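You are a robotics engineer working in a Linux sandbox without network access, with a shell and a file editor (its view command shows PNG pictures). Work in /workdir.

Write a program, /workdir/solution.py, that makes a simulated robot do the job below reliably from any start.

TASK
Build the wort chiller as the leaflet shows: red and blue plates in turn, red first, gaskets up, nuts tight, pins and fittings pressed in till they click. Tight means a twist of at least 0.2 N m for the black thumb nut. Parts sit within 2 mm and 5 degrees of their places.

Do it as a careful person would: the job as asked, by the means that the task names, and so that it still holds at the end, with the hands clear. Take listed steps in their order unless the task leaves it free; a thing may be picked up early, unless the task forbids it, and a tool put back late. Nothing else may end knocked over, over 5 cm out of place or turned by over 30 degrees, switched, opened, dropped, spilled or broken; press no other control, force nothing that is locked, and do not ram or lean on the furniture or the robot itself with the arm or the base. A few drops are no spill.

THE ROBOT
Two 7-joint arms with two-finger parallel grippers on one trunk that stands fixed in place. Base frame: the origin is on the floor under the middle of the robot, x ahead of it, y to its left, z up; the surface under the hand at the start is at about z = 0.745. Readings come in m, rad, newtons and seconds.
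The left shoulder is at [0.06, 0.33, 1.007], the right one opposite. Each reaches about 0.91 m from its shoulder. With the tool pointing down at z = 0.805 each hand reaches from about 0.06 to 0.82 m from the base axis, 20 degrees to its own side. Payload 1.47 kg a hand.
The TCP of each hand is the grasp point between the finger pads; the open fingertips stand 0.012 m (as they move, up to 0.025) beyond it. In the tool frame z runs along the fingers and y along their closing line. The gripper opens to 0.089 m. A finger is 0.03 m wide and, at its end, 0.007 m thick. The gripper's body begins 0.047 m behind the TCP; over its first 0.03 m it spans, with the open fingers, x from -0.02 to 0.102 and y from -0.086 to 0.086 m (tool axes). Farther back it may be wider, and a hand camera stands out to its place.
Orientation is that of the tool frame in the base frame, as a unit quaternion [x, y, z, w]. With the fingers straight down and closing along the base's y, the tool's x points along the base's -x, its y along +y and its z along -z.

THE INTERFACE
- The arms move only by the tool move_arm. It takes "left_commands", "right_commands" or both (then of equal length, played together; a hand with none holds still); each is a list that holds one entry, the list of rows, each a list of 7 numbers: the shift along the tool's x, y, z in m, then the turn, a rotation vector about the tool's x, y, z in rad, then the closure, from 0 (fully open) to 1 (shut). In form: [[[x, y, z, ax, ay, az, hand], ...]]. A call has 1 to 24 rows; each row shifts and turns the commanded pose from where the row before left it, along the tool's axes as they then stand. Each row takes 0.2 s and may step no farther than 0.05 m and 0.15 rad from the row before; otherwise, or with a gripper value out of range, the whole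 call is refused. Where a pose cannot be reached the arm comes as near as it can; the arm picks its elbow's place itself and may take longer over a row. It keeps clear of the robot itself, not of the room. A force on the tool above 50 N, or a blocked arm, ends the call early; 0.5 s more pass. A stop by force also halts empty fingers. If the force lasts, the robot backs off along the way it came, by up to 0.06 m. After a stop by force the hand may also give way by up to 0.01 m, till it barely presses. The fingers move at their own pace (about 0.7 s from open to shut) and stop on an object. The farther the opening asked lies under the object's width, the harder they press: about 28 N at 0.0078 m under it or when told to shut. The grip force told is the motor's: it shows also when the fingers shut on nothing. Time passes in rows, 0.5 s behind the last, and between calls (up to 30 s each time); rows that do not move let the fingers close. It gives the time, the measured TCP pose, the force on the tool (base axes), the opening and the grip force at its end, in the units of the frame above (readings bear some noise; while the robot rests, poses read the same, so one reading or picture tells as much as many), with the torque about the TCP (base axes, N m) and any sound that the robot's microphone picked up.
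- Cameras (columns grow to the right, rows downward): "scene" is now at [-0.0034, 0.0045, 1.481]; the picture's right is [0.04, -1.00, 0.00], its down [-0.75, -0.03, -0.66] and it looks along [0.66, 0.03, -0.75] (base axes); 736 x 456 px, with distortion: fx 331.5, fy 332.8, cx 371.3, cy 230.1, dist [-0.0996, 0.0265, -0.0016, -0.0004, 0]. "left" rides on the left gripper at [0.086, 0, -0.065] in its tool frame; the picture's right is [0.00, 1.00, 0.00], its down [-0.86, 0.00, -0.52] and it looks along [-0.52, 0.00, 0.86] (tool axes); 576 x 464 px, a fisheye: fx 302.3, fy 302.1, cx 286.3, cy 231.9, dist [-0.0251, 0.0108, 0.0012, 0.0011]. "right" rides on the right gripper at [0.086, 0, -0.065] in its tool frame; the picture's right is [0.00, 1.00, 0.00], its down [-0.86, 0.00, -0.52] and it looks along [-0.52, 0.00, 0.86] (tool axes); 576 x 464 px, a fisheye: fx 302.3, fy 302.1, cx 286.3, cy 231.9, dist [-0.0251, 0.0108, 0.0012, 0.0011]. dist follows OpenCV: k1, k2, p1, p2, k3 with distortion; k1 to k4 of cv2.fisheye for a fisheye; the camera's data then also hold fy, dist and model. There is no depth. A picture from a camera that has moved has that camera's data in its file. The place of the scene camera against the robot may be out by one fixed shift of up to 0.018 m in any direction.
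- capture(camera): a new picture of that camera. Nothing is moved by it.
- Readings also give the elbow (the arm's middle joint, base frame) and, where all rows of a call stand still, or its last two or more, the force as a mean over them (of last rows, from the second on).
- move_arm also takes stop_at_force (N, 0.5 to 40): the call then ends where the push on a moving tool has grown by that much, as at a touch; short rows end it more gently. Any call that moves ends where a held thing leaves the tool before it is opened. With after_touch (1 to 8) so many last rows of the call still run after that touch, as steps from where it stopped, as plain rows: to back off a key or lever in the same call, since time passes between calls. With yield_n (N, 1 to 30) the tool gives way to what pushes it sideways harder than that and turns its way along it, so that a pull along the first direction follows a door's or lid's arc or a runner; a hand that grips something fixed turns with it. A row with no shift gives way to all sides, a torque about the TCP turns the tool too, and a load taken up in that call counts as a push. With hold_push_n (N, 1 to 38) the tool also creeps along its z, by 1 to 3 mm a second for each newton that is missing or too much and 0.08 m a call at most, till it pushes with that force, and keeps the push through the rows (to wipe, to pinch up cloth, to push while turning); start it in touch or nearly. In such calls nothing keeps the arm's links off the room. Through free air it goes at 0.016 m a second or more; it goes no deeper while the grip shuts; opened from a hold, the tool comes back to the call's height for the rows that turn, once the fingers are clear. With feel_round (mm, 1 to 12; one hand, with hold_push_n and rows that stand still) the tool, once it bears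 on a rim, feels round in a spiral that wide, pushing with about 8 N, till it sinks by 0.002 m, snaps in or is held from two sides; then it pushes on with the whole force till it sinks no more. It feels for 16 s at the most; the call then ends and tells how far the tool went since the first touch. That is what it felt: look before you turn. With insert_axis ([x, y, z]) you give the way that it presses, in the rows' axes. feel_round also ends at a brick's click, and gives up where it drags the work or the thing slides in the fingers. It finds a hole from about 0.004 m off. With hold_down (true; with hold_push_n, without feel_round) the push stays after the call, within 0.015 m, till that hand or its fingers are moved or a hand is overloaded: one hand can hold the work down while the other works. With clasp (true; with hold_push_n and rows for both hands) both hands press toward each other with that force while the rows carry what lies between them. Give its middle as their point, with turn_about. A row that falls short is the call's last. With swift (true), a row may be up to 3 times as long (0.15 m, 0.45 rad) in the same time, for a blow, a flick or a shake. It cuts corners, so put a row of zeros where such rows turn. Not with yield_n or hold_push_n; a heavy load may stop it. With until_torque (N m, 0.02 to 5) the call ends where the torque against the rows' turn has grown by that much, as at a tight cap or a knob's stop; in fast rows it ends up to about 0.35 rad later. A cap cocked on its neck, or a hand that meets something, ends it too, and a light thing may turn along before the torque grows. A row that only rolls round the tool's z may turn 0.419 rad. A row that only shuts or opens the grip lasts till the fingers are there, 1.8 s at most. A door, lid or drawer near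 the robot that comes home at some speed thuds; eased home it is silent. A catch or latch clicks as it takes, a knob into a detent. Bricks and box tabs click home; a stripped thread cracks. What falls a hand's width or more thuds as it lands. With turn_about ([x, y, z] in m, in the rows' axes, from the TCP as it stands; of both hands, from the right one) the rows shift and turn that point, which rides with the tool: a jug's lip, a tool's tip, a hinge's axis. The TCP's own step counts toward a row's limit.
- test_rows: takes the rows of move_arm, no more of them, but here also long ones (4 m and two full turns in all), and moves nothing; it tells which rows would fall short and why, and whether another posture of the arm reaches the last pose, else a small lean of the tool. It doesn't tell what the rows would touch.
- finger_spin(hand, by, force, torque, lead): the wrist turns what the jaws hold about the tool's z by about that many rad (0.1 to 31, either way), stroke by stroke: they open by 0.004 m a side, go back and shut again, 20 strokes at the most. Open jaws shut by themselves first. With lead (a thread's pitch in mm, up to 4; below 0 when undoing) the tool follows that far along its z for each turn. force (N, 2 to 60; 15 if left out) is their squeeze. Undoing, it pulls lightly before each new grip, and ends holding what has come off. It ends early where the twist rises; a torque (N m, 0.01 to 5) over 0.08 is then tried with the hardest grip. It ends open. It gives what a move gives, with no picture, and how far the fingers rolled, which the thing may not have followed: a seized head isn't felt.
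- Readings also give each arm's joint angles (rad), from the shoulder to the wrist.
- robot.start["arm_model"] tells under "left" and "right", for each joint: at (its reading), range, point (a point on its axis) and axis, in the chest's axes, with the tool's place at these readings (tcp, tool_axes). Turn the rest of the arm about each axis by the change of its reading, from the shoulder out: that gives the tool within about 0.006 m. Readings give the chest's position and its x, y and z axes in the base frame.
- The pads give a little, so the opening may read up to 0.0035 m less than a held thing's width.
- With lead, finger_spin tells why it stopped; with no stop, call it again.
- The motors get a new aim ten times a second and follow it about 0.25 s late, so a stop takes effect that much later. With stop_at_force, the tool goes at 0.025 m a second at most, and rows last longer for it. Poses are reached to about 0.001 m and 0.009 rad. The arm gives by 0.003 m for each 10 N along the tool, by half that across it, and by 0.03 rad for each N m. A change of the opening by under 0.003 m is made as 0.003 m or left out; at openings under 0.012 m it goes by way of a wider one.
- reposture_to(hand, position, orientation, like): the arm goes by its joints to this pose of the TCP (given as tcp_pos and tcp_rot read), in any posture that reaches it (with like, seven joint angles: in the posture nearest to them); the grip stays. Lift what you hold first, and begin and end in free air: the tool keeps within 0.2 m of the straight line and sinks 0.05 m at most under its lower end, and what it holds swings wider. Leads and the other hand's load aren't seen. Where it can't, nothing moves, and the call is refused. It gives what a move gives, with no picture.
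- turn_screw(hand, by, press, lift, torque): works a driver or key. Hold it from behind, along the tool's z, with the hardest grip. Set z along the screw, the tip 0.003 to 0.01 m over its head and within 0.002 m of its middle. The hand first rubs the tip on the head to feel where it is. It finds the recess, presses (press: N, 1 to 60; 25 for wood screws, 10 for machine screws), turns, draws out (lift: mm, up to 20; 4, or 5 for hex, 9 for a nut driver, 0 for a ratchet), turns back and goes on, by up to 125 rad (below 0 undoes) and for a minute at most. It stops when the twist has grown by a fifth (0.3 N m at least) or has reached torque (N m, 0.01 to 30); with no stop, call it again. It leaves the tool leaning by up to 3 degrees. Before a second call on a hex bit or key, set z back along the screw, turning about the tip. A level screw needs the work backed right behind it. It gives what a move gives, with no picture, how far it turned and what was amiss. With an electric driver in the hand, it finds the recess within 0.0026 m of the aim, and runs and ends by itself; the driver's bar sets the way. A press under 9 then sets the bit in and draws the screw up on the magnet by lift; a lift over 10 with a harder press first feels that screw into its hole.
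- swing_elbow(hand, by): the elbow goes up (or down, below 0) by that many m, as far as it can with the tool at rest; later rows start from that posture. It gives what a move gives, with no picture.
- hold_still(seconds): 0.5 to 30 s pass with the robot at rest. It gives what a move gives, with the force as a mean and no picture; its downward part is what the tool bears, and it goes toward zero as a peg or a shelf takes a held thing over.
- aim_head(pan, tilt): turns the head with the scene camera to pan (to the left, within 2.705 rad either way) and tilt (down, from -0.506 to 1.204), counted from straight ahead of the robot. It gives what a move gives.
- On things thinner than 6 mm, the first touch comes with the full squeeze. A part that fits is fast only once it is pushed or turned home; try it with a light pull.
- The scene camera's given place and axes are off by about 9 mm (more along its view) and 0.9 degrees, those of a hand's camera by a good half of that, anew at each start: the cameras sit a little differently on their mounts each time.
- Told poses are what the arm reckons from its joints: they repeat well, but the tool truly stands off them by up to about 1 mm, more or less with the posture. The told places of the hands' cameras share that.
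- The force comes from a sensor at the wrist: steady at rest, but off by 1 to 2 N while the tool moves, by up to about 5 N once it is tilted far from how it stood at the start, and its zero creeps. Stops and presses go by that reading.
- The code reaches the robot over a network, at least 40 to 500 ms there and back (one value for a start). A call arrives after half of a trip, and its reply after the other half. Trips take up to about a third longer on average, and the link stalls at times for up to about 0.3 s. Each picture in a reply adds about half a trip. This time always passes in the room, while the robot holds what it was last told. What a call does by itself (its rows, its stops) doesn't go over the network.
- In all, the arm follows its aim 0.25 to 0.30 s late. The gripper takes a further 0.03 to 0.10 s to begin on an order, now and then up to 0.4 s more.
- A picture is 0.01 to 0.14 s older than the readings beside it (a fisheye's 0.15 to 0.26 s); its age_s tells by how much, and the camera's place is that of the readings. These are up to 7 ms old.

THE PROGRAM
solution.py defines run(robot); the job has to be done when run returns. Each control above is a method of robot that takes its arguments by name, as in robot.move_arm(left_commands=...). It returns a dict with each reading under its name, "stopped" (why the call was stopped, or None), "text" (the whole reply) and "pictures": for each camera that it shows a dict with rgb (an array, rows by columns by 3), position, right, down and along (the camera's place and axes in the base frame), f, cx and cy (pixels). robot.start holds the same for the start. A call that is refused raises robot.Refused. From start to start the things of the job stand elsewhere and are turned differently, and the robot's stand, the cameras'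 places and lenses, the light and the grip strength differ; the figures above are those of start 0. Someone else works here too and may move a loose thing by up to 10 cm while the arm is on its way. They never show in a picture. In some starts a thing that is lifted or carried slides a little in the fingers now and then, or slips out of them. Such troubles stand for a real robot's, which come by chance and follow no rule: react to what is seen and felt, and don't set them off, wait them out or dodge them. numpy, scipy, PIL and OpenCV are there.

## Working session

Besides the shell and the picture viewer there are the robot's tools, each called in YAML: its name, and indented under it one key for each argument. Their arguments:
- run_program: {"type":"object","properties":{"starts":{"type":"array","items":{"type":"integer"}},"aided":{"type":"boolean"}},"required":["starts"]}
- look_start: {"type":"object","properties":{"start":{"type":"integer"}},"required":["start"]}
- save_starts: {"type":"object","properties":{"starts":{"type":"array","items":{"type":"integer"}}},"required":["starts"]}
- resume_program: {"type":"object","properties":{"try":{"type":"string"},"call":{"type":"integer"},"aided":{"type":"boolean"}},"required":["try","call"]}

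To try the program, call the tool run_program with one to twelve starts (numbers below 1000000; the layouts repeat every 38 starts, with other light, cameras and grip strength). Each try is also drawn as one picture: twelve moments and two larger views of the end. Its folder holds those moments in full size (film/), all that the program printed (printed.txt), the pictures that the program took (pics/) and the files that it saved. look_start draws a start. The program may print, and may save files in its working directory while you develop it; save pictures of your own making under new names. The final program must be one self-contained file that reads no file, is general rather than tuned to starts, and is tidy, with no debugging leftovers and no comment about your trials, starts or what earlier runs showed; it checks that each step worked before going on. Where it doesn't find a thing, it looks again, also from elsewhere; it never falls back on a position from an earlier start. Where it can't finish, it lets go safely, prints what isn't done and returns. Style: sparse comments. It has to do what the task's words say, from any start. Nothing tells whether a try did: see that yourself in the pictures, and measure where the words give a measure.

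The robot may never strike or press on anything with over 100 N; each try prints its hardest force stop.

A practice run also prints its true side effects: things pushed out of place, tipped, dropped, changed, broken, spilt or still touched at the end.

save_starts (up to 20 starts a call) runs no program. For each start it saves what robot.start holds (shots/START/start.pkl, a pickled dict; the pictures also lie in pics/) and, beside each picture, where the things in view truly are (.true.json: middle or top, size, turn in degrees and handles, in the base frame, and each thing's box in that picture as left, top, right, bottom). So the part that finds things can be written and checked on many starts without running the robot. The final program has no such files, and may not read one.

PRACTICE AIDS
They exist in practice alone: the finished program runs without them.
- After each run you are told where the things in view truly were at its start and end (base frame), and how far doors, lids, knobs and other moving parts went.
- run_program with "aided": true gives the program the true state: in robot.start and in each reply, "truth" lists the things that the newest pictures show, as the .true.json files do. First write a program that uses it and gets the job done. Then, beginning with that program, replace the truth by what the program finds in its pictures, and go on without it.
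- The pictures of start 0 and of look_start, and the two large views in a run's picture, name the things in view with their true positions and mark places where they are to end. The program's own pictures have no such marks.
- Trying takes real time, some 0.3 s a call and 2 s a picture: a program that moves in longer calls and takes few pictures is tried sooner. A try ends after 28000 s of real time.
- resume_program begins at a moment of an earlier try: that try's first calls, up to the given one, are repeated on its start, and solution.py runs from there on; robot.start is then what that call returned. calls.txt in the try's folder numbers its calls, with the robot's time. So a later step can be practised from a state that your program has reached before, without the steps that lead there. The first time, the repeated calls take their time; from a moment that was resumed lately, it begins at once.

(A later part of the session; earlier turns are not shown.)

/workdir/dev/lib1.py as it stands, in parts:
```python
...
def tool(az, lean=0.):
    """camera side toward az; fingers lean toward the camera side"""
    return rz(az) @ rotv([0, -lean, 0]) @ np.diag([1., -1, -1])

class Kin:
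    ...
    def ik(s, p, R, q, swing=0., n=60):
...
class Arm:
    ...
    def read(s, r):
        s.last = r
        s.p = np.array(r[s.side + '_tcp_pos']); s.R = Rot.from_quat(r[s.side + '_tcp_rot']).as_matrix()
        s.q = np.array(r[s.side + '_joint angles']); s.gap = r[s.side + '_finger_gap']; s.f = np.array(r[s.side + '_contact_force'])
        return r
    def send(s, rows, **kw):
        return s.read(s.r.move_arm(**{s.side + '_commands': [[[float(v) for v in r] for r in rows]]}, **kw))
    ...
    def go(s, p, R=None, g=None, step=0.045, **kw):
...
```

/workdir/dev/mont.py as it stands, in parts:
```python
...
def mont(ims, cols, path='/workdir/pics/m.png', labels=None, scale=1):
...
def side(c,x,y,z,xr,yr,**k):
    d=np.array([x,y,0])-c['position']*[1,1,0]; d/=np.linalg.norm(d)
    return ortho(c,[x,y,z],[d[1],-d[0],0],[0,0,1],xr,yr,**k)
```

View /workdir/pics/m.png

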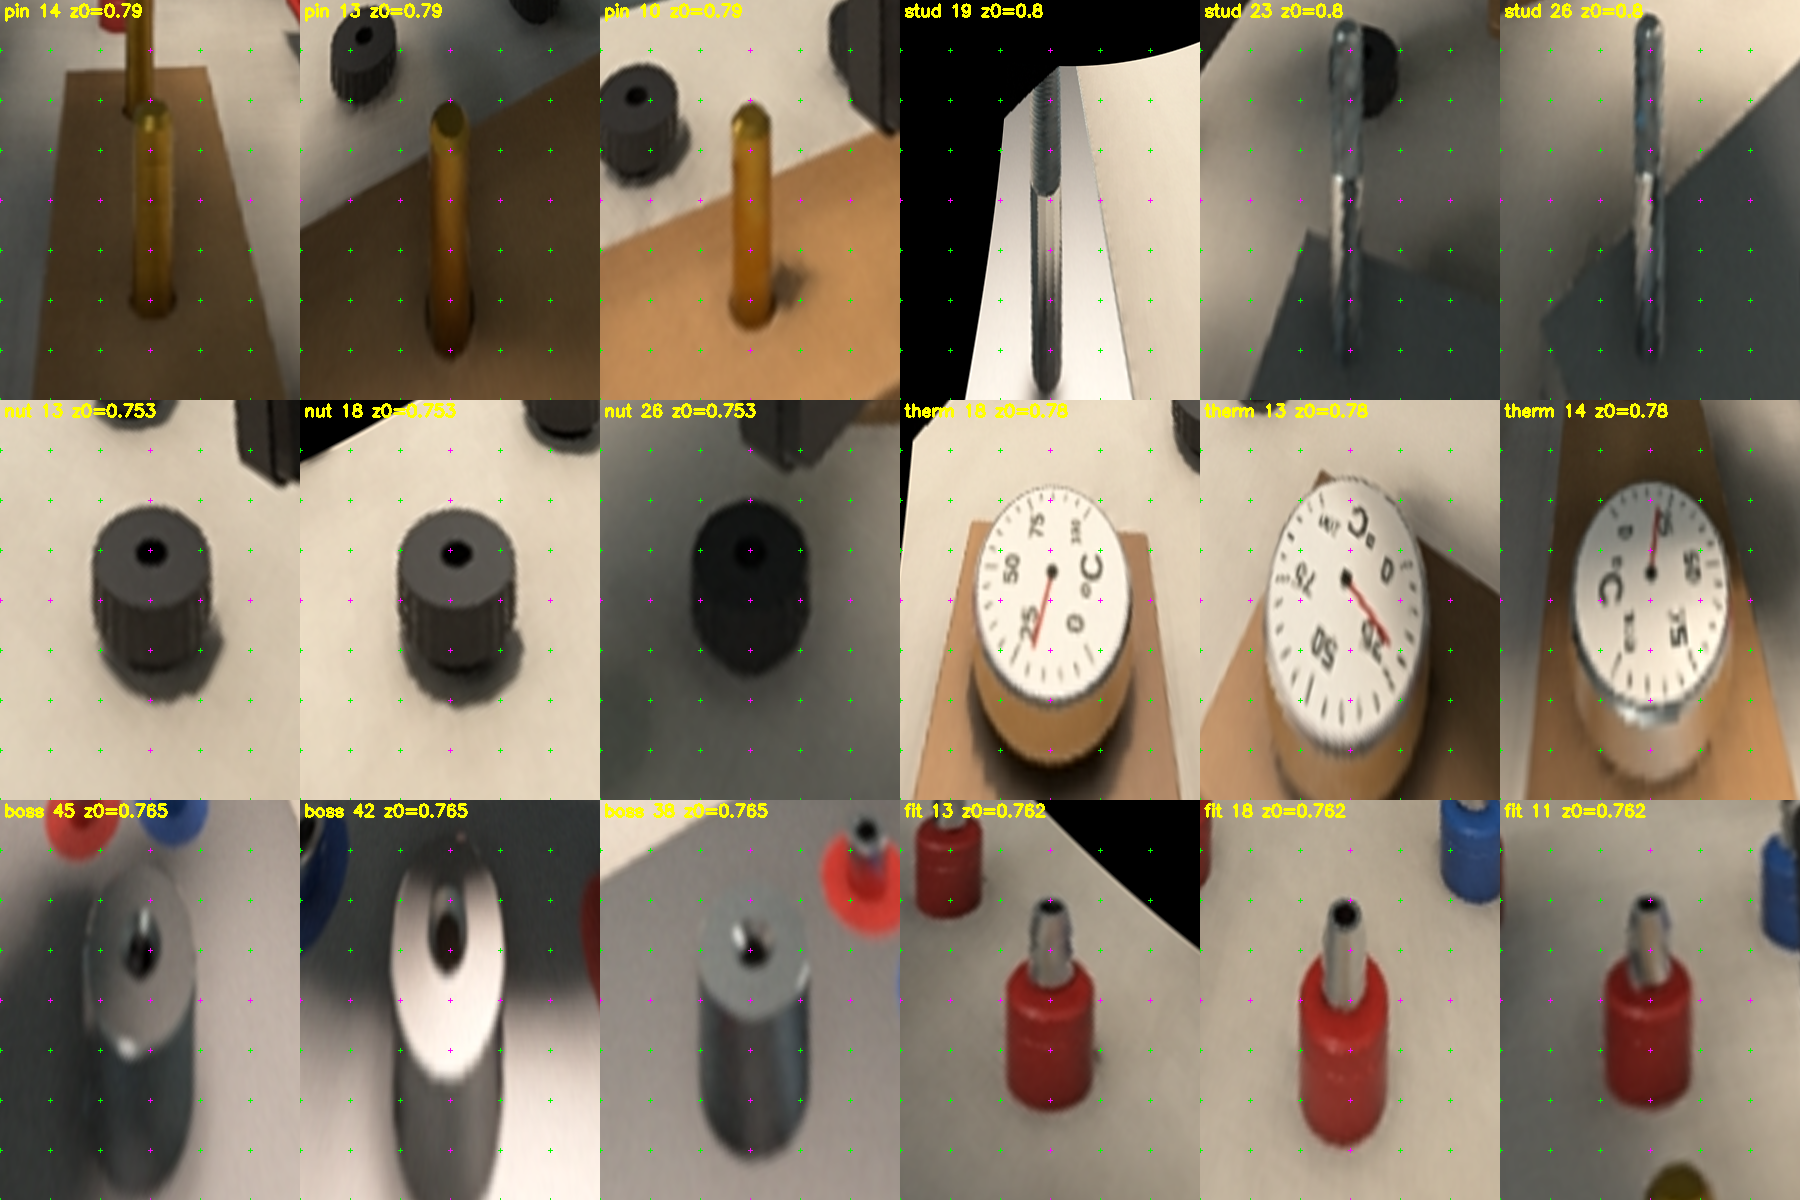

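```bash
cd /workdir/dev
cat > p1_geom.py <<'EOF'
"""Builds the wort chiller: guide pins, eight plates, cover, four nuts, four fittings, thermometer."""
import cv2
import numpy as np
from scipy.spatial.transform import Rotation

MM = 0.001
PI = np.pi
UP = np.array([0., 0., 1.])


def wrap(a, period=2 * PI):
    return (a + period / 2) % period - period / 2


def norm(v):
    return np.linalg.norm(v, axis=-1)


def unit(v):
    return v / (norm(v)[..., None] + 1e-12)


def exp_rot(v):
    return cv2.Rodrigues(np.asarray(v, float))[0]


def log_rot(R):
    return Rotation.from_matrix(R).as_rotvec()


class Pose:
    def __init__(self, p=(0, 0, 0), R=None):
        self.p = np.array(p, float)
        self.R = np.eye(3) if R is None else np.array(R, float)

    def __matmul__(self, other):
        return Pose(self(other.p), self.R @ other.R)

    def __call__(self, points):
        return np.asarray(points, float) @ self.R.T + self.p

    def inv(self):
        return Pose(-self.R.T @ self.p, self.R.T)

    def shifted(self, d):
        return Pose(self.p + d, self.R)

    def raised(self, dz):
        return self.shifted(UP * dz)

    @property
    def yaw(self):
        return np.arctan2(self.R[1, 0] - self.R[0, 1], self.R[0, 0] + self.R[1, 1])

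    @property
    def tilt(self):
        return np.arccos(np.clip(self.R[2, 2], -1, 1))


def flat(x, y, z, yaw=0.):
    return Pose((x, y, z), exp_rot(UP * yaw))


def pointing(azimuth, lean=0.):
    """Tool axes: fingers down, the camera toward azimuth, the fingertips leaning the same way."""
    return exp_rot(UP * azimuth) @ exp_rot([0, -lean, 0]) @ np.diag([1., -1., -1.])


EOF
cat > p2_model.py <<'EOF'
# ---------------------------------------------------------------- the parts, as boxes and cylinders

NONE, STEEL, HOLE, WOOD, WHITE, BLACK, BRASS, RED, BLUE, HAND = range(10)

PIN_X, STUD_X, STUD_Y, PORT_X, PORT_Y = 65 * MM, 82 * MM, 34 * MM, 42 * MM, 13.5 * MM
BASE_H, STUD_TOP, PLATE_H, RACK_H, COVER_H, BOSS_TOP = 22 * MM, 89 * MM, 4 * MM, 15 * MM, 6 * MM, 34 * MM
PIN_L, NUT_H, FITTING_H, HOLDER_H, HOLDER_PITCH = 56 * MM, 16 * MM, 21 * MM, 25 * MM, 55 * MM
CORNERS = [(1, 1), (-1, -1), (1, -1), (-1, 1)]


class Solid:
    """An upright box or cylinder, given in mm; traced solids lend their edges to the fits."""

    def __init__(self, material, x, y, z0, z1, half_x, half_y=None, traced=True):
        self.material, self.traced, self.round = material, traced, half_y is None
        self.centre = np.array([x, y, (z0 + z1) / 2]) * MM
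        self.half = np.array([half_x, half_x if self.round else half_y, (z1 - z0) / 2]) * MM

    def hit(self, origin, rays):
        o = origin - self.centre
        rays = np.where(np.abs(rays) < 1e-9, 1e-9, rays)
        a, b = (-self.half - o) / rays, (self.half - o) / rays
        near, far = np.minimum(a, b).max(1), np.maximum(a, b).min(1)
        if self.round:
            aa, bb = (rays[:, :2] ** 2).sum(1), rays[:, :2] @ o[:2]
            disc = bb ** 2 - aa * (o[:2] @ o[:2] - self.half[0] ** 2)
            root = np.sqrt(np.maximum(disc, 0))
            near = np.where(disc > 0, np.maximum(near, (-bb - root) / aa), np.inf)
            far = np.minimum(far, (-bb + root) / aa)
        return np.where((near < far) & (near > 0), near, np.inf)

    def edges(self, eye, step):
        points, tangents = [], []

        def line(middle, axis):
            n = int(2 * self.half[axis] / step)
            s = (np.arange(n) - (n - 1) / 2) * step
            points.append(middle + np.outer(s, np.eye(3)[axis]))
            tangents.append(np.tile(np.eye(3)[axis], (n, 1)))

        r, h = self.half[0], self.half[2]
        if self.round:
            a = np.linspace(0, 2 * PI, 4 * max(3, int(PI * r / step / 2)), endpoint=False)
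            for z in (h, -h) if h > 0.3 * MM else (h,):
                points.append(np.c_[r * np.cos(a), r * np.sin(a), np.full(len(a), z)])
                tangents.append(np.c_[-np.sin(a), np.cos(a), 0 * a])
            e = eye - self.centre
            if norm(e[:2]) > r:
                for a in np.arctan2(e[1], e[0]) + np.arccos(r / norm(e[:2])) * np.array([1, -1]):
                    line(r * np.array([np.cos(a), np.sin(a), 0]), 2)
        else:
            for axis in range(3):
                for signs in CORNERS:
                    line(self.half * np.insert(signs, axis, 0), axis)
        return np.vstack(points) + self.centre, np.vstack(tangents)

    def distance(self, points):
        d = np.abs(points - self.centre) - self.half
        if self.round:
            d = np.c_[norm((points - self.centre)[:, :2]) - self.half[0], d[:, 2]]
        return norm(np.maximum(d, 0)) + np.minimum(d.max(1), 0)


def hole(x, y, z, radius, traced=True):
    return Solid(HOLE, x, y, z - 0.05, z + 0.05, radius, traced=traced)


def plate_shape(colour):
    s = 1 if colour == BLUE else -1
    shape = [Solid(STEEL, 0, 0, 0, 2, 75, 26, traced=False)]
    for k in (1, -1):
        shape += [Solid(colour, 0, 24 * k, 2, 4, 75, 2), Solid(colour, 73 * k, 0, 2, 4, 2, 22.5),
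                  Solid(colour, 55 * k, 0, 2, 4, 2, 22.5), Solid(colour, 42 * k, 13.5 * k * s, 2, 4, 7.5),
                  hole(42 * k, 13.5 * k * s, 4, 5.5, traced=False)]
    return shape


def base_shape():
    return ([Solid(STEEL, 0, 0, 0, 22, 100, 50), hole(65, 0, 22, 4.4), hole(-65, 0, 22, 4.4)]
            + [Solid(WHITE, 82 * i, 34 * j, 22, 88, 3) for i, j in CORNERS])


def cover_shape():
    shape = [Solid(STEEL, 0, 0, 0, 6, 100, 50), Solid(STEEL, 0, 0, 6, 34, 11), hole(0, 0, 34, 4),
             hole(65, 0, 6, 5), hole(-65, 0, 6, 5)]
    for i, j in CORNERS:
        shape += [hole(82 * i, 34 * j, 6, 4.2), Solid(RED if i == j else BLUE, 42 * i, 13.5 * j, 6, 6.4, 11),
                  Solid(HAND, 42 * i, 13.5 * j, 6, 19, 5.6, traced=False)]
    return shape


def fitting_shape(colour):
    return [Solid(colour, 0, 0, 0, 20, 9), Solid(HAND, 0, 0, 20, 36, 5.2, traced=False), hole(0, 0, 36, 2.5)]


SHAPES = {
    'red plate': plate_shape(RED), 'blue plate': plate_shape(BLUE), 'base': base_shape(), 'cover': cover_shape(),
    'red fitting': fitting_shape(RED), 'blue fitting': fitting_shape(BLUE),
    'pin': [Solid(BRASS, 0, 0, 1.5, 54.5, 4), Solid(BRASS, 0, 0, 0, 56, 2.5)],
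    'nut': [Solid(BLACK, 0, 0, 5, 16, 11.8), Solid(BLACK, 0, 0, 0, 5, 8), hole(0, 0, 16, 3.1)],
    'thermometer': [Solid(STEEL, 0, 0, 0, 12, 16), Solid(WHITE, 0, 0, 12, 12.2, 15), Solid(STEEL, 0, 0, -20, 0, 3)],
    'holder': [Solid(WOOD, 0, 0, 0, 25, 75, 20)],
}


def fingertip(gap):
    """How far the fingertips stand beyond the TCP at this opening."""
    return np.sqrt(0.055 ** 2 - (gap / 2 - 0.009) ** 2) - 0.030


def hand_shape(gap):
    y, z = gap / 2 / MM, fingertip(gap) / MM
    shape = [Solid(HAND, 0, 0, -90, -46, 25, 90, traced=False)]
    for k in (1, -1):
        shape += [Solid(HAND, 0, k * (y + 4), z - 45, z + 1, 16.5, 5, traced=False),
                  Solid(HAND, 0, k * (y + 20), z - 70, z - 30, 20, 20, traced=False)]
    return shape


class Part:
    def __init__(self, kind, pose, shape=None):
        self.kind, self.pose, self.shape = kind, pose, shape or SHAPES[kind]
        self.radius = max(norm(np.abs(s.centre) + s.half) for s in self.shape)

    def distance(self, points):
        local = self.pose.inv()(points)
        return np.min([s.distance(local) for s in self.shape], axis=0)


def cast(eye, rays, parts):
    """Depth and material of what each ray meets first."""
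    depth, material = np.full(len(rays), np.inf), np.zeros(len(rays), int)
    for part in parts:
        origin, local = part.pose.inv()(eye), rays @ part.pose.R
        close = np.flatnonzero(origin @ origin - (local @ origin) ** 2 < part.radius ** 2)
        for solid in part.shape if len(close) else ():
            t = solid.hit(origin, local[close])
            first = t < depth[close]
            depth[close[first]], material[close[first]] = t[first], solid.material
    return depth, material


EOF
cat > p3_vision.py <<'EOF'
# ---------------------------------------------------------------- pictures and edge fits

TINTS = {RED: (0.8, -1.4, 0.6), BLUE: (-0.9, 0., 0.9), BRASS: (0.25, 0.65, -1.3), WOOD: (0.9, 0., -0.9),
         BLACK: (-0.33, -0.34, -0.33)}


def sample(image, uv):
    flat_uv = uv.reshape(-1, 2).astype(np.float32)
    grid = np.pad(flat_uv, ((0, 512 - len(flat_uv) % 512), (0, 0))).reshape(-1, 512, 2)
    values = cv2.remap(image, grid, None, cv2.INTER_LINEAR, borderMode=cv2.BORDER_REPLICATE)
    return values.reshape(-1, *image.shape[2:])[:len(flat_uv)].reshape(*uv.shape[:-1], *image.shape[2:])


class View:
    """A picture with its camera; mount is the correction to the told camera pose."""

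    def __init__(self, data, mount=None, tool=None, gap=None):
        self.data, self.tool, self.gap, self.mount = data, tool, gap, mount or Pose()
        u, _, vt = np.linalg.svd(np.array([data['right'], data['down'], data['along']]).T)
        self.told = Pose(data['position'], u @ vt)
        self.focal = np.array([data['f'], data.get('fy', data['f'])])
        self.middle = np.array([data['cx'], data['cy']])
        self.dist, self.fisheye = np.array(data['dist'], float), data['model'] == 'fisheye'
        rgb = np.asarray(data['rgb'], np.float32)
        self.size = np.array(rgb.shape[1::-1])
        pixels = rgb[::4, ::4].reshape(-1, 3)
        top, low = pixels.max(1), pixels.min(1)
        pale = pixels[(low > 0.6 * top) & (top < 250) & (top >= min(np.percentile(top, 55), 150))]
        white = np.median(pale, axis=0) if len(pale) > 50 else np.ones(3)
        self.rgb = cv2.GaussianBlur(rgb * (white.mean() / white).astype(np.float32), (0, 0), 0.6)

    @property
    def pose(self):
        return self.told @ self.mount

    def pixels(self, q):
        """Pixels of points given in the camera's frame."""
        d = self.dist
        if self.fisheye:
            r = norm(q[..., :2]) + 1e-12
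            t = np.arctan2(r, q[..., 2])
            t2 = t * t
            xy = q[..., :2] * (t * (1 + t2 * (d[0] + t2 * (d[1] + t2 * (d[2] + t2 * d[3])))) / r)[..., None]
        else:
            z = np.maximum(q[..., 2], 1e-3)
            a, b = q[..., 0] / z, q[..., 1] / z
            r2 = np.minimum(a * a + b * b, 3)
            k = 1 + r2 * (d[0] + r2 * (d[1] + r2 * d[4]))
            xy = np.stack([a * k + 2 * d[2] * a * b + d[3] * (r2 + 2 * a * a),
                           b * k + d[2] * (r2 + 2 * b * b) + 2 * d[3] * a * b], -1)
        return xy * self.focal + self.middle

    def project(self, points):
        return self.pixels(self.pose.inv()(points))

    def inside(self, uv, border=6):
        ok = ((uv > border) & (uv < self.size - 1 - border)).all(-1)
        return ok & (norm(uv - self.middle) < 1.03 * self.focal[0] - border) if self.fisheye else ok

    def hand(self):
        return [Part('hand', self.tool, hand_shape(self.gap))] if self.tool else []


class Trace:
    """Points on a part's outline that a view should show, each with the contrast to expect."""

    def __init__(self, view, part, others, spacing=3.5):
        self.view, self.part = view, part
        eye = view.pose.p
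        step = max(spacing * norm(part.pose.p - eye) / view.focal[0], 0.8 * MM)
        pieces = [s.edges(part.pose.inv()(eye), step) for s in part.shape if s.traced]
        local, tangent = (np.vstack(x) for x in zip(*pieces))
        own = np.concatenate([[s.material] * len(x[0]) for s, x in zip([s for s in part.shape if s.traced], pieces)])
        points, tangent = part.pose(local), tangent @ part.pose.R.T
        across = np.cross(tangent, unit(points - eye))
        keep = view.inside(view.project(points)) & (norm(across) > 0.25)
        local, own, points, tangent, across = local[keep], own[keep], points[keep], tangent[keep], unit(across[keep])
        scene = [part] + [o for o in others if o is not part] + view.hand()
        (da, ma), (db, mb) = (cast(eye, unit(points + s * across - eye), scene) for s in (0.15 * MM, -0.15 * MM))
        reach = norm(points - eye)
        keep = (np.minimum(da, db) > reach - 2.5 * MM) & (ma != HAND) & (mb != HAND) & ((ma == own) | (mb == own))
        with np.errstate(invalid='ignore'):
            keep &= (ma != mb) | ((own == STEEL) & (np.abs(da - db) > 4 * MM))
        self.local, points, own, ma, mb = local[keep], points[keep], own[keep], ma[keep], mb[keep]
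        uv = view.project(points)
        along = unit(view.project(points + 1e-4 * tangent[keep]) - uv)
        self.normal = along[:, ::-1] * [1, -1]
        self.normal *= np.sign(((view.project(points + 1e-4 * across[keep]) - uv) * self.normal).sum(1))[:, None]
        self.normal *= np.where(ma == own, 1, -1)[:, None]
        self.tint = np.array([TINTS.get(m, (0, 0, 0)) for m in own], float).reshape(-1, 3)
        self.tint[(own == HOLE) & ((ma == BLACK) | (mb == BLACK))] = TINTS[BLACK]
        self.material = own

    def __len__(self):
        return len(self.local)

    def contrast(self, inner, outer):
        """How well colours on the two sides of the points agree with the edge expected there."""
        d = inner - outer
        tinted = (d * self.tint).sum(-1)
        return np.where(self.tint.any(1), tinted, 0.58 * norm(d)) / (0.5 * (inner + outer).mean(-1) + 20)

    def measure(self, reach):
        """Finds the edge within reach (px) of each point; gives its pixel and a weight."""
        uv = self.view.project(self.part.pose(self.local))
        s = np.arange(-reach - 1.5, reach + 1.6, 0.5)
        grid = uv + s[:, None, None] * self.normal
        along = self.normal[:, ::-1] * [1, -1]
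        colour = sum(sample(self.view.rgb, grid + k * along) for k in (-1, 0, 1)) / 3
        score = self.contrast(colour[4:], colour[:-4])
        slope = score * (0.5 * (colour[4:] + colour[:-4]).mean(-1) + 20)
        s = s[2:-2]
        peak = (slope[1:-1] >= slope[2:]) & (slope[1:-1] > slope[:-2])
        rank = np.where(peak, np.sqrt(np.maximum(score[1:-1], 0)), 0) * np.exp(-(s[1:-1, None] / reach) ** 2)
        i, n = rank.argmax(0) + 1, np.arange(len(self))
        a, b, c = slope[i - 1, n], slope[i, n], slope[i + 1, n]
        offset = s[i] + 0.25 * np.clip((a - c) / np.minimum(a - 2 * b + c, -1e-6), -1, 1)
        self.found = uv + offset[:, None] * self.normal
        self.weight = np.where(rank.max(0) > 0, np.clip((score[i, n] - 0.025) / 0.1, 0, 1), 0)

    def residual(self, to_camera):
        return ((self.view.pixels(to_camera(self.local)) - self.found) * self.normal).sum(1)


def nudge(pose, d):
    """The pose shifted and turned by six numbers in its own axes."""
    return pose @ Pose(d[:3], exp_rot(d[3:]))


EOF
cat > calib_test.py <<'EOF'
exec(open('p1_geom.py').read()+open('p2_model.py').read()+open('p3_vision.py').read())
import pickle, sys, time
from mont import mont
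np.set_printoptions(precision=3, suppress=True, linewidth=160)
def draw(view, traces, scale=2):
    im=cv2.resize(np.ascontiguousarray(view.data['rgb']),None,fx=scale,fy=scale,interpolation=cv2.INTER_CUBIC)
    for t in traces:
        if not len(t): continue
        t.measure(2.); r=t.residual(view.pose.inv()@t.part.pose)
        for u,w,e in zip(view.project(t.part.pose(t.local)),t.weight,r):
            x,y=np.round((u+0.5)*scale-0.5).astype(int)
            im[y:y+2,x:x+2]=(0,255,0) if w>0.2 and abs(e)<0.8 else (255,0,255)
    return im
def adjust(views, parts, others, free_view=None, verbose=True, reaches=(8,5,3,2,2)):
    # unknowns: mount(6), z, parts(3 each), per-view (6 each with prior)
    n=7+3*len(parts)+6*len(views); x=np.zeros(n)
    P0=[p.pose for p in parts]; M0=views[0].mount; T0=[v.told for v in views]
    sig=np.r_[[0.006]*3,[0.012]*3,0.003,[0.02,0.02,0.1]*len(parts),np.tile(free_view or [1e-6]*6,len(views))]
    def poses(x,i,j):
        d=x[7+3*j:10+3*j]; pp=nudge(P0[j],[d[0],d[1],x[6],0,0,d[2]])
        o=7+3*len(parts)+6*i
        return nudge(T0[i],x[o:o+6]), nudge(M0,x[:6]), pp
    for reach in reaches:
        for i,v in enumerate(views): v.told,v.mount,_=poses(x,i,0)
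        for j,p in enumerate(parts): p.pose=poses(x,0,j)[2]
        T=[(i,j,Trace(v,p,others)) for i,v in enumerate(views) for j,p in enumerate(parts)]
        T=[t for t in T if len(t[2])>20]
        for _,_,t in T: t.measure(reach)
        for it in range(3):
            H=np.diag(1/sig**2); g=x/sig**2; E=[]
            for i,j,t in T:
                def f(x):
                    a,b,c=poses(x,i,j); return t.residual((a@b).inv()@c)
                r=f(x); o=7+3*len(parts)+6*i
                idx=np.r_[0:7,7+3*j:10+3*j,o:o+6]
                J=np.array([(f(x+1e-6*np.eye(n)[k])-r)/1e-6 for k in idx]).T
                w=t.weight/(1+(r/(0.25*reach))**2)/1.0**2
                H[np.ix_(idx,idx)]+=J.T@(J*w[:,None]); g[idx]+=J.T@(w*r); E.append(r[t.weight>0.3])
            x=x-np.linalg.solve(H,g)
        E=np.concatenate(E)
        if verbose: print(reach,len(E),'med %.3f mean %.3f'%(np.median(abs(E)),np.median(E)),x[:7]*1000)
    for i,v in enumerate(views): v.told,v.mount,_=poses(x,i,0)
    for j,p in enumerate(parts): p.pose=poses(x,0,j)[2]
    return x
def truth(s):
    import json
    d={}
    for c in ['scene','left','right']:
        for t in json.load(open(f'../shots/{s}/pics/000_{c}.true.json'))['things']: d[(t['name'],tuple(t['centre']))]=t
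    K={'chiller base':'base','red chiller plate':'red plate','blue chiller plate':'blue plate','chiller cover plate':'cover','brass guide pin':'pin','black thumb nut':'nut'}
    return [Part(K[t['name']],flat(*t['centre'][:2],t['foot_top_z'][0],np.radians(t['yaw']))) for t in d.values()]
if __name__=='__main__':
    S=pickle.load(open('../runs/004_start0/shots.pkl','rb'))
    G={'left':[-2.6,5.4,3.5,-12.3,-5.3,3.4],'right':[-2.3,-2.2,-2.3,-5,-9.2,-10.9]}
    out={}
    for side,ks in (('left',[0,1,2,3,4,5,6,7,8,9,10]),('right',[34,35,36,37,38,39,46,47,48])):
      for fv in (None,[0.0005]*3+[0.002]*3):
        W=truth(0)
        V=[View(S[k],nudge(Pose(),np.array(G[side])*MM),Pose(S[k]['tcp'],S[k]['R']),S[k]['gap']) for k in ks]
        parts=[p for p in W if 'plate' in p.kind and (p.pose.p[1]>0)==(side=='left')]
        t=time.time(); x=adjust(V,parts,W,fv); print(time.time()-t, V[0].mount.p*1000, log_rot(V[0].mount.R)*1000)
        if fv: print(x[19:].reshape(-1,6)*1000)
        for p in parts: print(p.kind,p.pose.p*1000,np.degrees(p.pose.yaw))
      out[side]=V[0].mount
      if side=='left': mont([draw(V[k],[Trace(V[k],p,W) for p in W]) for k in (8,4)],2)
    pickle.dump({k:(v.p,v.R) for k,v in out.items()},open('mount0.pkl','wb'))
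EOF
python3 calib_test.py
```

```text
8 13792 med 0.611 mean -0.220 [-0.904  0.401 -0.016  1.473  4.396 -3.73   1.354]
5 13829 med 0.592 mean -0.206 [-0.957  0.287 -0.212  1.283  4.742 -4.878  1.465]
3 13540 med 0.564 mean -0.188 [-0.983  0.198 -0.407  1.191  4.954 -5.87   1.582]
2 13125 med 0.537 mean -0.170 [-0.944  0.144 -0.538  1.235  4.864 -6.49   1.656]
2 13101 med 0.532 mean -0.171 [-0.926  0.116 -0.649  1.206  4.934 -6.848  1.753]
2.8003149032592773 [-3.523  5.505  2.844] [-11.084  -0.406  -3.475]
red plate [773.892 213.036 761.753] 4.70306808075276
red plate [759.638 382.646 761.753] 4.618667608501037
blue plate [766.713 297.847 761.753] 4.7533116552076375
blue plate [752.696 467.18  761.753] 4.758014643668929
8 13792 med 0.294 mean -0.183 [ 0.02   0.574 -0.445  2.972  0.841 -1.604  1.245]
5 13774 med 0.290 mean -0.174 [ 0.039  0.597 -0.506  3.107  0.72  -1.793  1.138]
3 13732 med 0.279 mean -0.163 [ 0.018  0.598 -0.55   3.188  0.751 -2.016  1.046]
2 13554 med 0.269 mean -0.143 [-0.012  0.627 -0.629  3.262  0.869 -2.3    1.02 ]
2 13534 med 0.268 mean -0.137 [-0.027  0.64  -0.632  3.34   0.964 -2.374  1.014]
2.905383348464966 [-2.626  6.032  2.86 ] [-8.955 -4.345  1.029]
[[ 0.406  0.016  0.616 -5.575  0.754  0.316]
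 [-0.223 -0.036  0.238 -1.82  -1.125 -0.53 ]
 [-0.04   0.704 -0.506  0.39  -2.1    0.196]
 [-0.076  0.291 -0.413 -0.966  0.292 -1.149]
 [-0.072 -0.327 -0.74   1.276  1.812 -3.47 ]
 [ 0.621  0.556  0.785 -1.95  -2.512  5.382]
 [ 0.306 -0.677 -1.17   1.262  2.239 -1.083]
 [-0.411 -0.129  0.743  1.371  1.52  -0.646]
 [-0.292 -0.274  0.762  1.421  0.193  0.684]
 [-0.336 -0.292  0.296  2.354 -0.659  0.419]
 [ 0.108  0.183 -0.616  2.329 -0.389 -0.186]]
red plate [773.579 212.566 761.014] 4.498287951333087
red plate [760.221 382.857 761.014] 4.457154075382022
blue plate [766.885 297.706 761.014] 4.4975146871017255
blue plate [753.553 467.918 761.014] 4.488394807494651
8 13314 med 0.607 mean -0.297 [-0.927  0.017 -0.399  2.135  5.951 -4.649  0.87 ]
5 13286 med 0.568 mean -0.285 [-0.938  0.041 -0.506  2.085  5.85  -4.241  0.991]
3 13240 med 0.555 mean -0.275 [-0.93   0.064 -0.582  2.005  5.59  -3.76   1.084]
2 12953 med 0.531 mean -0.243 [-0.943  0.127 -0.69   2.047  5.422 -3.466  1.188]
2 12928 med 0.529 mean -0.239 [-0.957  0.159 -0.729  2.097  5.408 -3.356  1.23 ]
2.652212381362915 [-3.249 -2.034 -3.039] [ -2.858  -3.812 -14.259]
blue plate [ 594.744 -159.699  761.23 ] 1.8542122378561474
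red plate [ 600.045 -330.139  761.23 ] 1.792307812561508
blue plate [ 602.643 -415.469  761.23 ] 1.9658522430665528
red plate [ 597.229 -244.922  761.23 ] 1.6978679694629832
8 13314 med 0.339 mean -0.241 [-0.131  1.246 -1.56   6.606  3.14  -1.996  1.916]
5 13236 med 0.319 mean -0.230 [-0.114  1.38  -1.732  6.963  2.928 -1.572  2.04 ]
3 13144 med 0.308 mean -0.221 [-0.161  1.462 -1.84   7.063  2.947 -1.695  2.081]
2 12981 med 0.295 mean -0.198 [-0.21   1.514 -1.86   7.171  2.987 -1.803  2.062]
2 12942 med 0.292 mean -0.191 [-0.207  1.536 -1.894  7.232  2.941 -1.844  2.08 ]
2.582205295562744 [-2.473 -0.671 -4.203] [  2.257  -6.303 -12.718]
[[-0.121  0.098  0.169  1.626 -0.688 -0.54 ]
 [-0.122 -0.579  0.138 -2.003  0.378 -4.425]
 [ 0.456  0.65  -0.569 -1.343 -4.412 -0.067]
 [ 0.124  0.243 -0.02   3.628  1.133 -0.051]
 [-0.174  0.049 -0.039  0.184  4.231  1.312]
 [ 0.413  0.419  0.423 -2.729 -0.926  6.105]
 [-0.441 -0.794  0.174  2.266 -1.586 -3.067]
 [ 0.089 -0.19  -0.347  0.111  1.342  0.076]
 [-0.231  0.12   0.059 -1.538  0.607  0.607]]
blue plate [ 595.487 -159.642  762.08 ] 1.622934011390846
red plate [ 600.279 -330.154  762.08 ] 1.6126299560219035
blue plate [ 602.618 -415.439  762.08 ] 1.5125847873121727
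red plate [ 597.899 -244.944  762.08 ] 1.5982997693881351
```

View /workdir/pics/m.png

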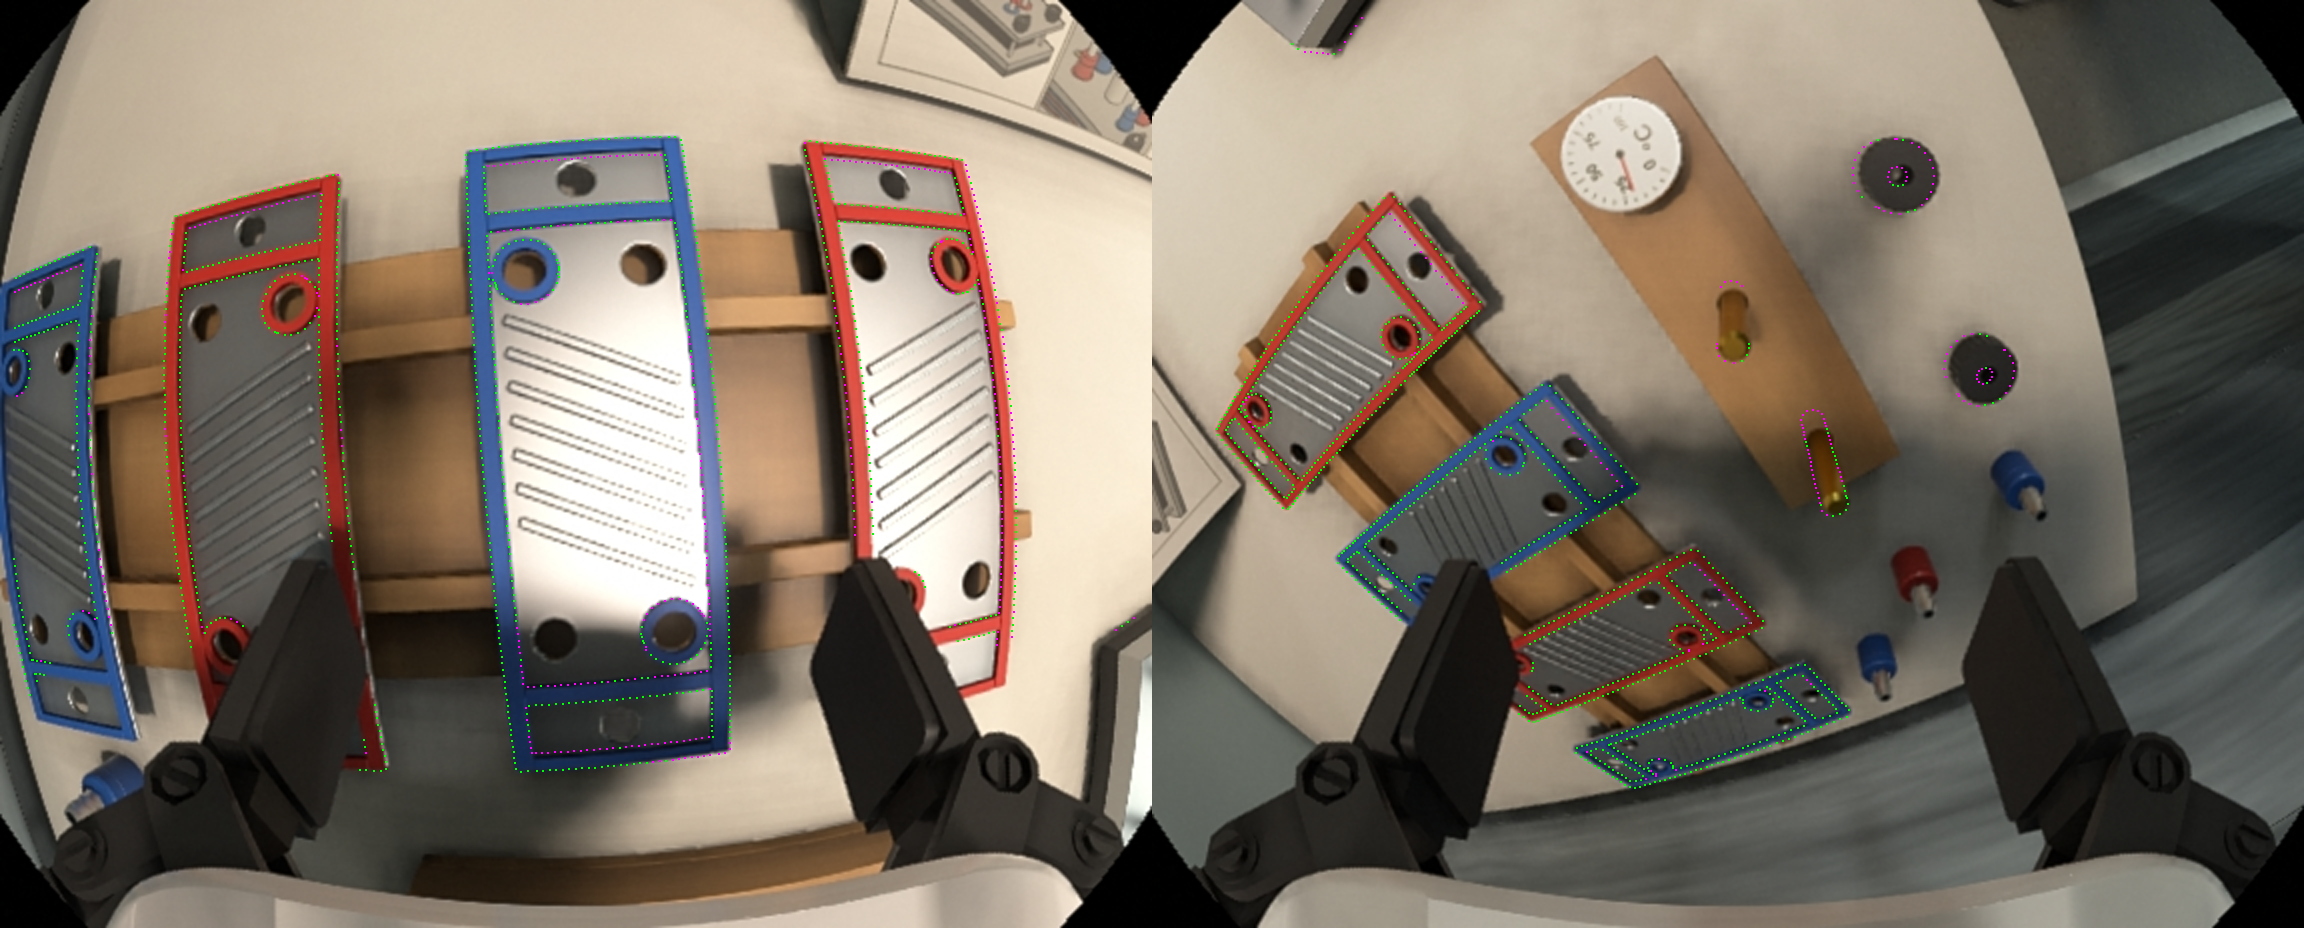

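```bash
cd /workdir/dev && cat > exp3.py <<'EOF'

def run(robot):
    L, R = Arm(robot, 'left'), Arm(robot, 'right')
    shots = []
    def jump(a, p, az, lean, swing=0.):
        p = np.array(p); Rm = tool(np.radians(az), np.radians(lean))
        sign = 1 if a.side == 'right' else -1
        q, e = a.kin.ik(p, Rm, [0, 0.3, 0, 1.5, 0, 1.2, -sign*np.radians(az)], swing)
        t0 = a.last['time_s']
        r = a.read(robot.reposture_to(hand=a.side, position=p.tolist(), orientation=Rot.from_matrix(Rm).as_quat().tolist(), like=q.tolist()))
        print('jump', q, a.q, (p - a.p)*1000, r['stopped'], r['time_s'] - t0)
    def snap(a, name, wait=0.5):
        if wait: a.read(robot.hold_still(seconds=wait))
        c = a.snap(); c['name'] = name; shots.append(c)
        return c
    def at(a, name, p, az, lean):
        jump(a, p, az, lean); snap(a, name)
    jump(R, [0.45, -0.33, 1.02], 0, 0); jump(L, [0.45, 0.3, 1.02], 0, 0)
    L.go([0.68, 0.3, 0.88], tool(-1, 0.2))
    for w in (0, 0.5, 0.5, 1.5):
        c = snap(L, 'settle', w); print(c['position'], c['right'], c['along'], c['age_s'], L.q)
    jump(L, [0.68, 0.3, 0.88], 40, 10)
    for w in (0, 0.5, 0.5, 1.5):
        c = snap(L, 'settle', w); print(c['position'], c['right'], c['along'], c['age_s'], L.q)
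    jump(L, [0.62, 0.05, 0.9], -80, 10)
    for i in range(5): L.go([0.62, 0.05, 0.88], tool(np.radians(-80), np.radians(10)))
    for ax in (0, 1):
      for sg in (1, -1):
        out = []
        for i in range(7):
            p0 = L.p.copy(); row = [0.]*7; row[ax] = sg*0.0003; L.send([row]); out.append((L.R.T @ (L.p - p0))[:3]*1000)
        print(ax, sg, np.round(np.array(out).T, 1).tolist())
    for sg in (1, -1):
        out = []
        for i in range(6):
            L.send([[0, 0, 0, 0, 0, sg*0.003, 0]]); out.append(L.q[6])
        print('roll', out)
    at(L, 'over', [0.62, 0.3, 0.95], 0, 31)
    for az in (-120, -60, 0, 60, 120): at(L, 'over', [0.68, 0.3, 0.88], az, 0)
    at(L, 'plate', [0.73, 0.3, 0.87], 0, 31)
    at(L, 'plate', [0.73, 0.3, 0.80], 0, 31)
    at(L, 'plate', [0.76, 0.3, 0.80], 0, 15)
    at(L, 'plate', [0.72, 0.3, 0.86], -70, 0)
    at(L, 'pins', [0.60, 0.28, 0.85], -70, 10)
    at(L, 'pins', [0.60, 0.25, 0.85], 0, 0)
    at(L, 'pins', [0.62, 0.22, 0.85], -90, 0)
    at(L, 'fit', [0.55, 0.39, 0.85], 0, 0)
    at(L, 'fit', [0.56, 0.36, 0.85], 70, 0)
    at(L, 'base', [0.65, 0.04, 0.87], -75, 31)
    at(L, 'base', [0.66, 0.06, 0.87], -75, 0)
    at(L, 'base', [0.63, 0.02, 0.87], 15, 0)
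    at(L, 'base', [0.63, 0.05, 0.87], 100, 0)
    at(L, 'base', [0.63, 0.05, 0.87], -130, 0)
    jump(L, [0.45, 0.3, 1.0], 0, 0)
    at(R, 'over', [0.62, -0.25, 0.95], 0, 31)
    for az in (-120, -60, 0, 60, 120): at(R, 'over', [0.62, -0.25, 0.87], az, 0)
    at(R, 'cover', [0.74, -0.25, 0.86], 0, 31)
    at(R, 'cover', [0.77, -0.25, 0.82], 0, 15)
    at(R, 'cover', [0.74, -0.27, 0.82], 60, 20)
    at(R, 'cover', [0.74, -0.23, 0.82], -60, 20)
    at(R, 'plate', [0.6, -0.25, 0.82], 0, 0)
    at(R, 'plate', [0.6, -0.25, 0.82], 90, 0)
    jump(R, [0.6, -0.25, 0.9], 90, 0)
    at(R, 'base', [0.66, -0.03, 0.87], 105, 25)
    at(R, 'base', [0.65, -0.04, 0.87], 15, 0)
    jump(R, [0.45, -0.3, 1.0], 0, 0)
    pickle.dump(shots, open('shots.pkl', 'wb'))
EOF
cat lib1.py exp3.py > ../solution.py
```

```text
(no output)
```

run_program:
  starts: [0]

```text
start 0: the program ran to its end; ended at 191 s after 169 calls; force stops 0; side effects: none; picture: runs/005_start0/film.png
truly, at the start (base frame, m): chiller base middle [0.676, 0.007, 0.789], turned -75.0 degrees; red chiller plate middle [0.774, 0.213, 0.762], turned 5.0 degrees; blue chiller plate middle [0.597, -0.16, 0.762], turned 1.0 degrees; red chiller plate middle [0.76, 0.383, 0.762], turned 5.0 degrees; blue chiller plate middle [0.767, 0.298, 0.762], turned 5.0 degrees; red chiller plate middle [0.6, -0.33, 0.762], turned 1.0 degrees; blue chiller plate middle [0.602, -0.415, 0.762], turned 1.0 degrees; red chiller plate middle [0.598, -0.245, 0.762], turned 1.0 degrees; blue chiller plate middle [0.754, 0.467, 0.762], turned 5.0 degrees; chiller cover plate middle [0.783, -0.25, 0.762], turned -96.0 degrees; brass guide pin middle [0.625, 0.329, 0.779], turned -88.0 degrees; brass guide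 pin middle [0.627, 0.274, 0.779], turned -88.0 degrees; black thumb nut middle [0.562, 0.339, 0.753], turned -92.0 degrees; black thumb nut middle [0.563, 0.263, 0.753], turned -113.0 degrees; black thumb nut middle [0.538, 0.097, 0.753], turned -91.0 degrees; black thumb nut middle [0.582, 0.149, 0.753], turned -84.0 degrees
truly, at the end (base frame, m): chiller base middle [0.676, 0.007, 0.789], turned -75.0 degrees; red chiller plate middle [0.774, 0.213, 0.762], turned 5.0 degrees; blue chiller plate middle [0.597, -0.16, 0.762], turned 1.0 degrees; red chiller plate middle [0.76, 0.383, 0.762], turned 5.0 degrees; blue chiller plate middle [0.767, 0.298, 0.762], turned 5.0 degrees; red chiller plate middle [0.6, -0.33, 0.762], turned 1.0 degrees; blue chiller plate middle [0.602, -0.415, 0.762], turned 1.0 degrees; red chiller plate middle [0.598, -0.245, 0.762], turned 1.0 degrees; blue chiller plate middle [0.754, 0.467, 0.762], turned 5.0 degrees; chiller cover plate middle [0.783, -0.25, 0.762], turned -96.0 degrees; brass guide pin middle [0.625, 0.329, 0.779], turned -88.0 degrees; brass guide pin middle [0.627, 0.274, 0.779], turned -88.0 degrees; black thumb nut middle [0.562, 0.339, 0.753], turned -92.0 degrees; black thumb nut middle [0.563, 0.263, 0.753], turned -113.0 degrees; black thumb nut middle [0.538, 0.097, 0.753], turned -91.0 degrees; black thumb nut middle [0.582, 0.149, 0.753], turned -84.0 degrees
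  0.      2.237   0.      1.1878  0.077 ] [ 0.084 -0.284 -0.007  2.238  0.     1.185  0.077] [-0.3 -0.1  0. ] None 3.0999999999999943
jump [ 0.1432  0.0579 -0.      2.2457 -0.243   0.31    0.3548] [ 0.007  0.058  0.138  2.243 -0.267  0.318  0.374] [ 0.1 -0.3  0. ] None 134.8
jump [0.1418 0.4161 0.     1.7776 0.0001 0.9479 2.2361] [ 0.159  0.417 -0.021  1.778  0.01   0.948  2.231] [0.  0.2 0.2] None 3.0
jump [0.1419 0.4161 0.     1.7777 0.0001 0.9479 1.189 ] [ 0.122  0.415  0.021  1.778 -0.01   0.948  1.194] [-0.1 -0.1  0.1] None 2.0999999999999943
jump [0.1419 0.4159 0.     1.7779 0.0001 0.9478 0.1418] [ 0.113  0.417  0.031  1.777 -0.014  0.949  0.147] [-0.1  0.3  0.1] None 2.0999999999999943
jump [ 0.1418  0.4158  0.      1.778   0.0001  0.9477 -0.9054] [ 0.119  0.417  0.026  1.778 -0.014  0.948 -0.895] [0.  0.  0.2] None 2.0999999999999943
jump [ 0.1418  0.4159  0.      1.7779  0.0001  0.9478 -1.9527] [ 0.101  0.415  0.047  1.78  -0.023  0.946 -1.939] [ 0.  -0.1  0.2] None 2.0999999999999943
jump [ 0.1116  0.5624 -0.      1.81   -0.2455  0.2377  0.3346] [ 0.113  0.564 -0.002  1.806 -0.239  0.243  0.33 ] [-0.4  0.1  0.1] None 3.5
jump [ 0.119   0.8248  0.      1.3424 -0.0468  0.7149  0.1504] [ 0.117  0.822  0.003  1.351 -0.051  0.707  0.155] [ 0.5 -0.3  1. ] None 1.5
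jump [ 0.0127  0.768  -0.      1.4234  0.4176  0.8112 -1.3033] [-0.003  0.766  0.023  1.429  0.403  0.801 -1.299] [ 0.3 -0.3  0.2] None 2.5999999999999943
jump [ 0.2387  0.8443  0.      1.2733 -0.4111  0.9634  1.5126] [ 0.253  0.843 -0.021  1.278 -0.394  0.958  1.501] [ 0.  -0.2 -0.2] None 4.099999999999994
jump [0.1471 0.4339 0.     1.9104 0.0001 0.7972 0.147 ] [ 0.136  0.433  0.014  1.913 -0.01   0.792  0.152] [-0.1  0.   0.4] None 2.5
jump [ 0.147   0.4339  0.      1.9106  0.0001  0.7972 -1.4239] [ 0.103  0.433  0.045  1.915 -0.021  0.792 -1.412] [-0.1  0.5  0.1] None 2.700000000000017
jump [ 0.147   0.3154  0.      1.8338  0.0001  0.9924 -1.4239] [ 0.15   0.312 -0.005  1.838  0.007  0.986 -1.428] [-0.1  0.2 -0.3] None 1.0999999999999943
jump [ 0.3306  0.7717  0.      1.2572  0.4851  1.1298 -1.7162] [ 0.333  0.764 -0.005  1.269  0.489  1.124 -1.721] [0.9 1.  0.1] None 2.3000000000000114
jump [ 0.4568  0.7453 -0.      1.2482  0.0001  1.1481  0.195 ] [ 0.452  0.745  0.007  1.248 -0.003  1.148  0.197] [-0.2  0.3  0.1] None 3.799999999999983
jump [ 0.0768 -0.283   0.      2.2367 -0.      1.1879  0.0768] [ 0.08  -0.288 -0.002  2.243  0.     1.183  0.077] [ 0.8 -0.3 -0.4] None 2.299999999999983
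```

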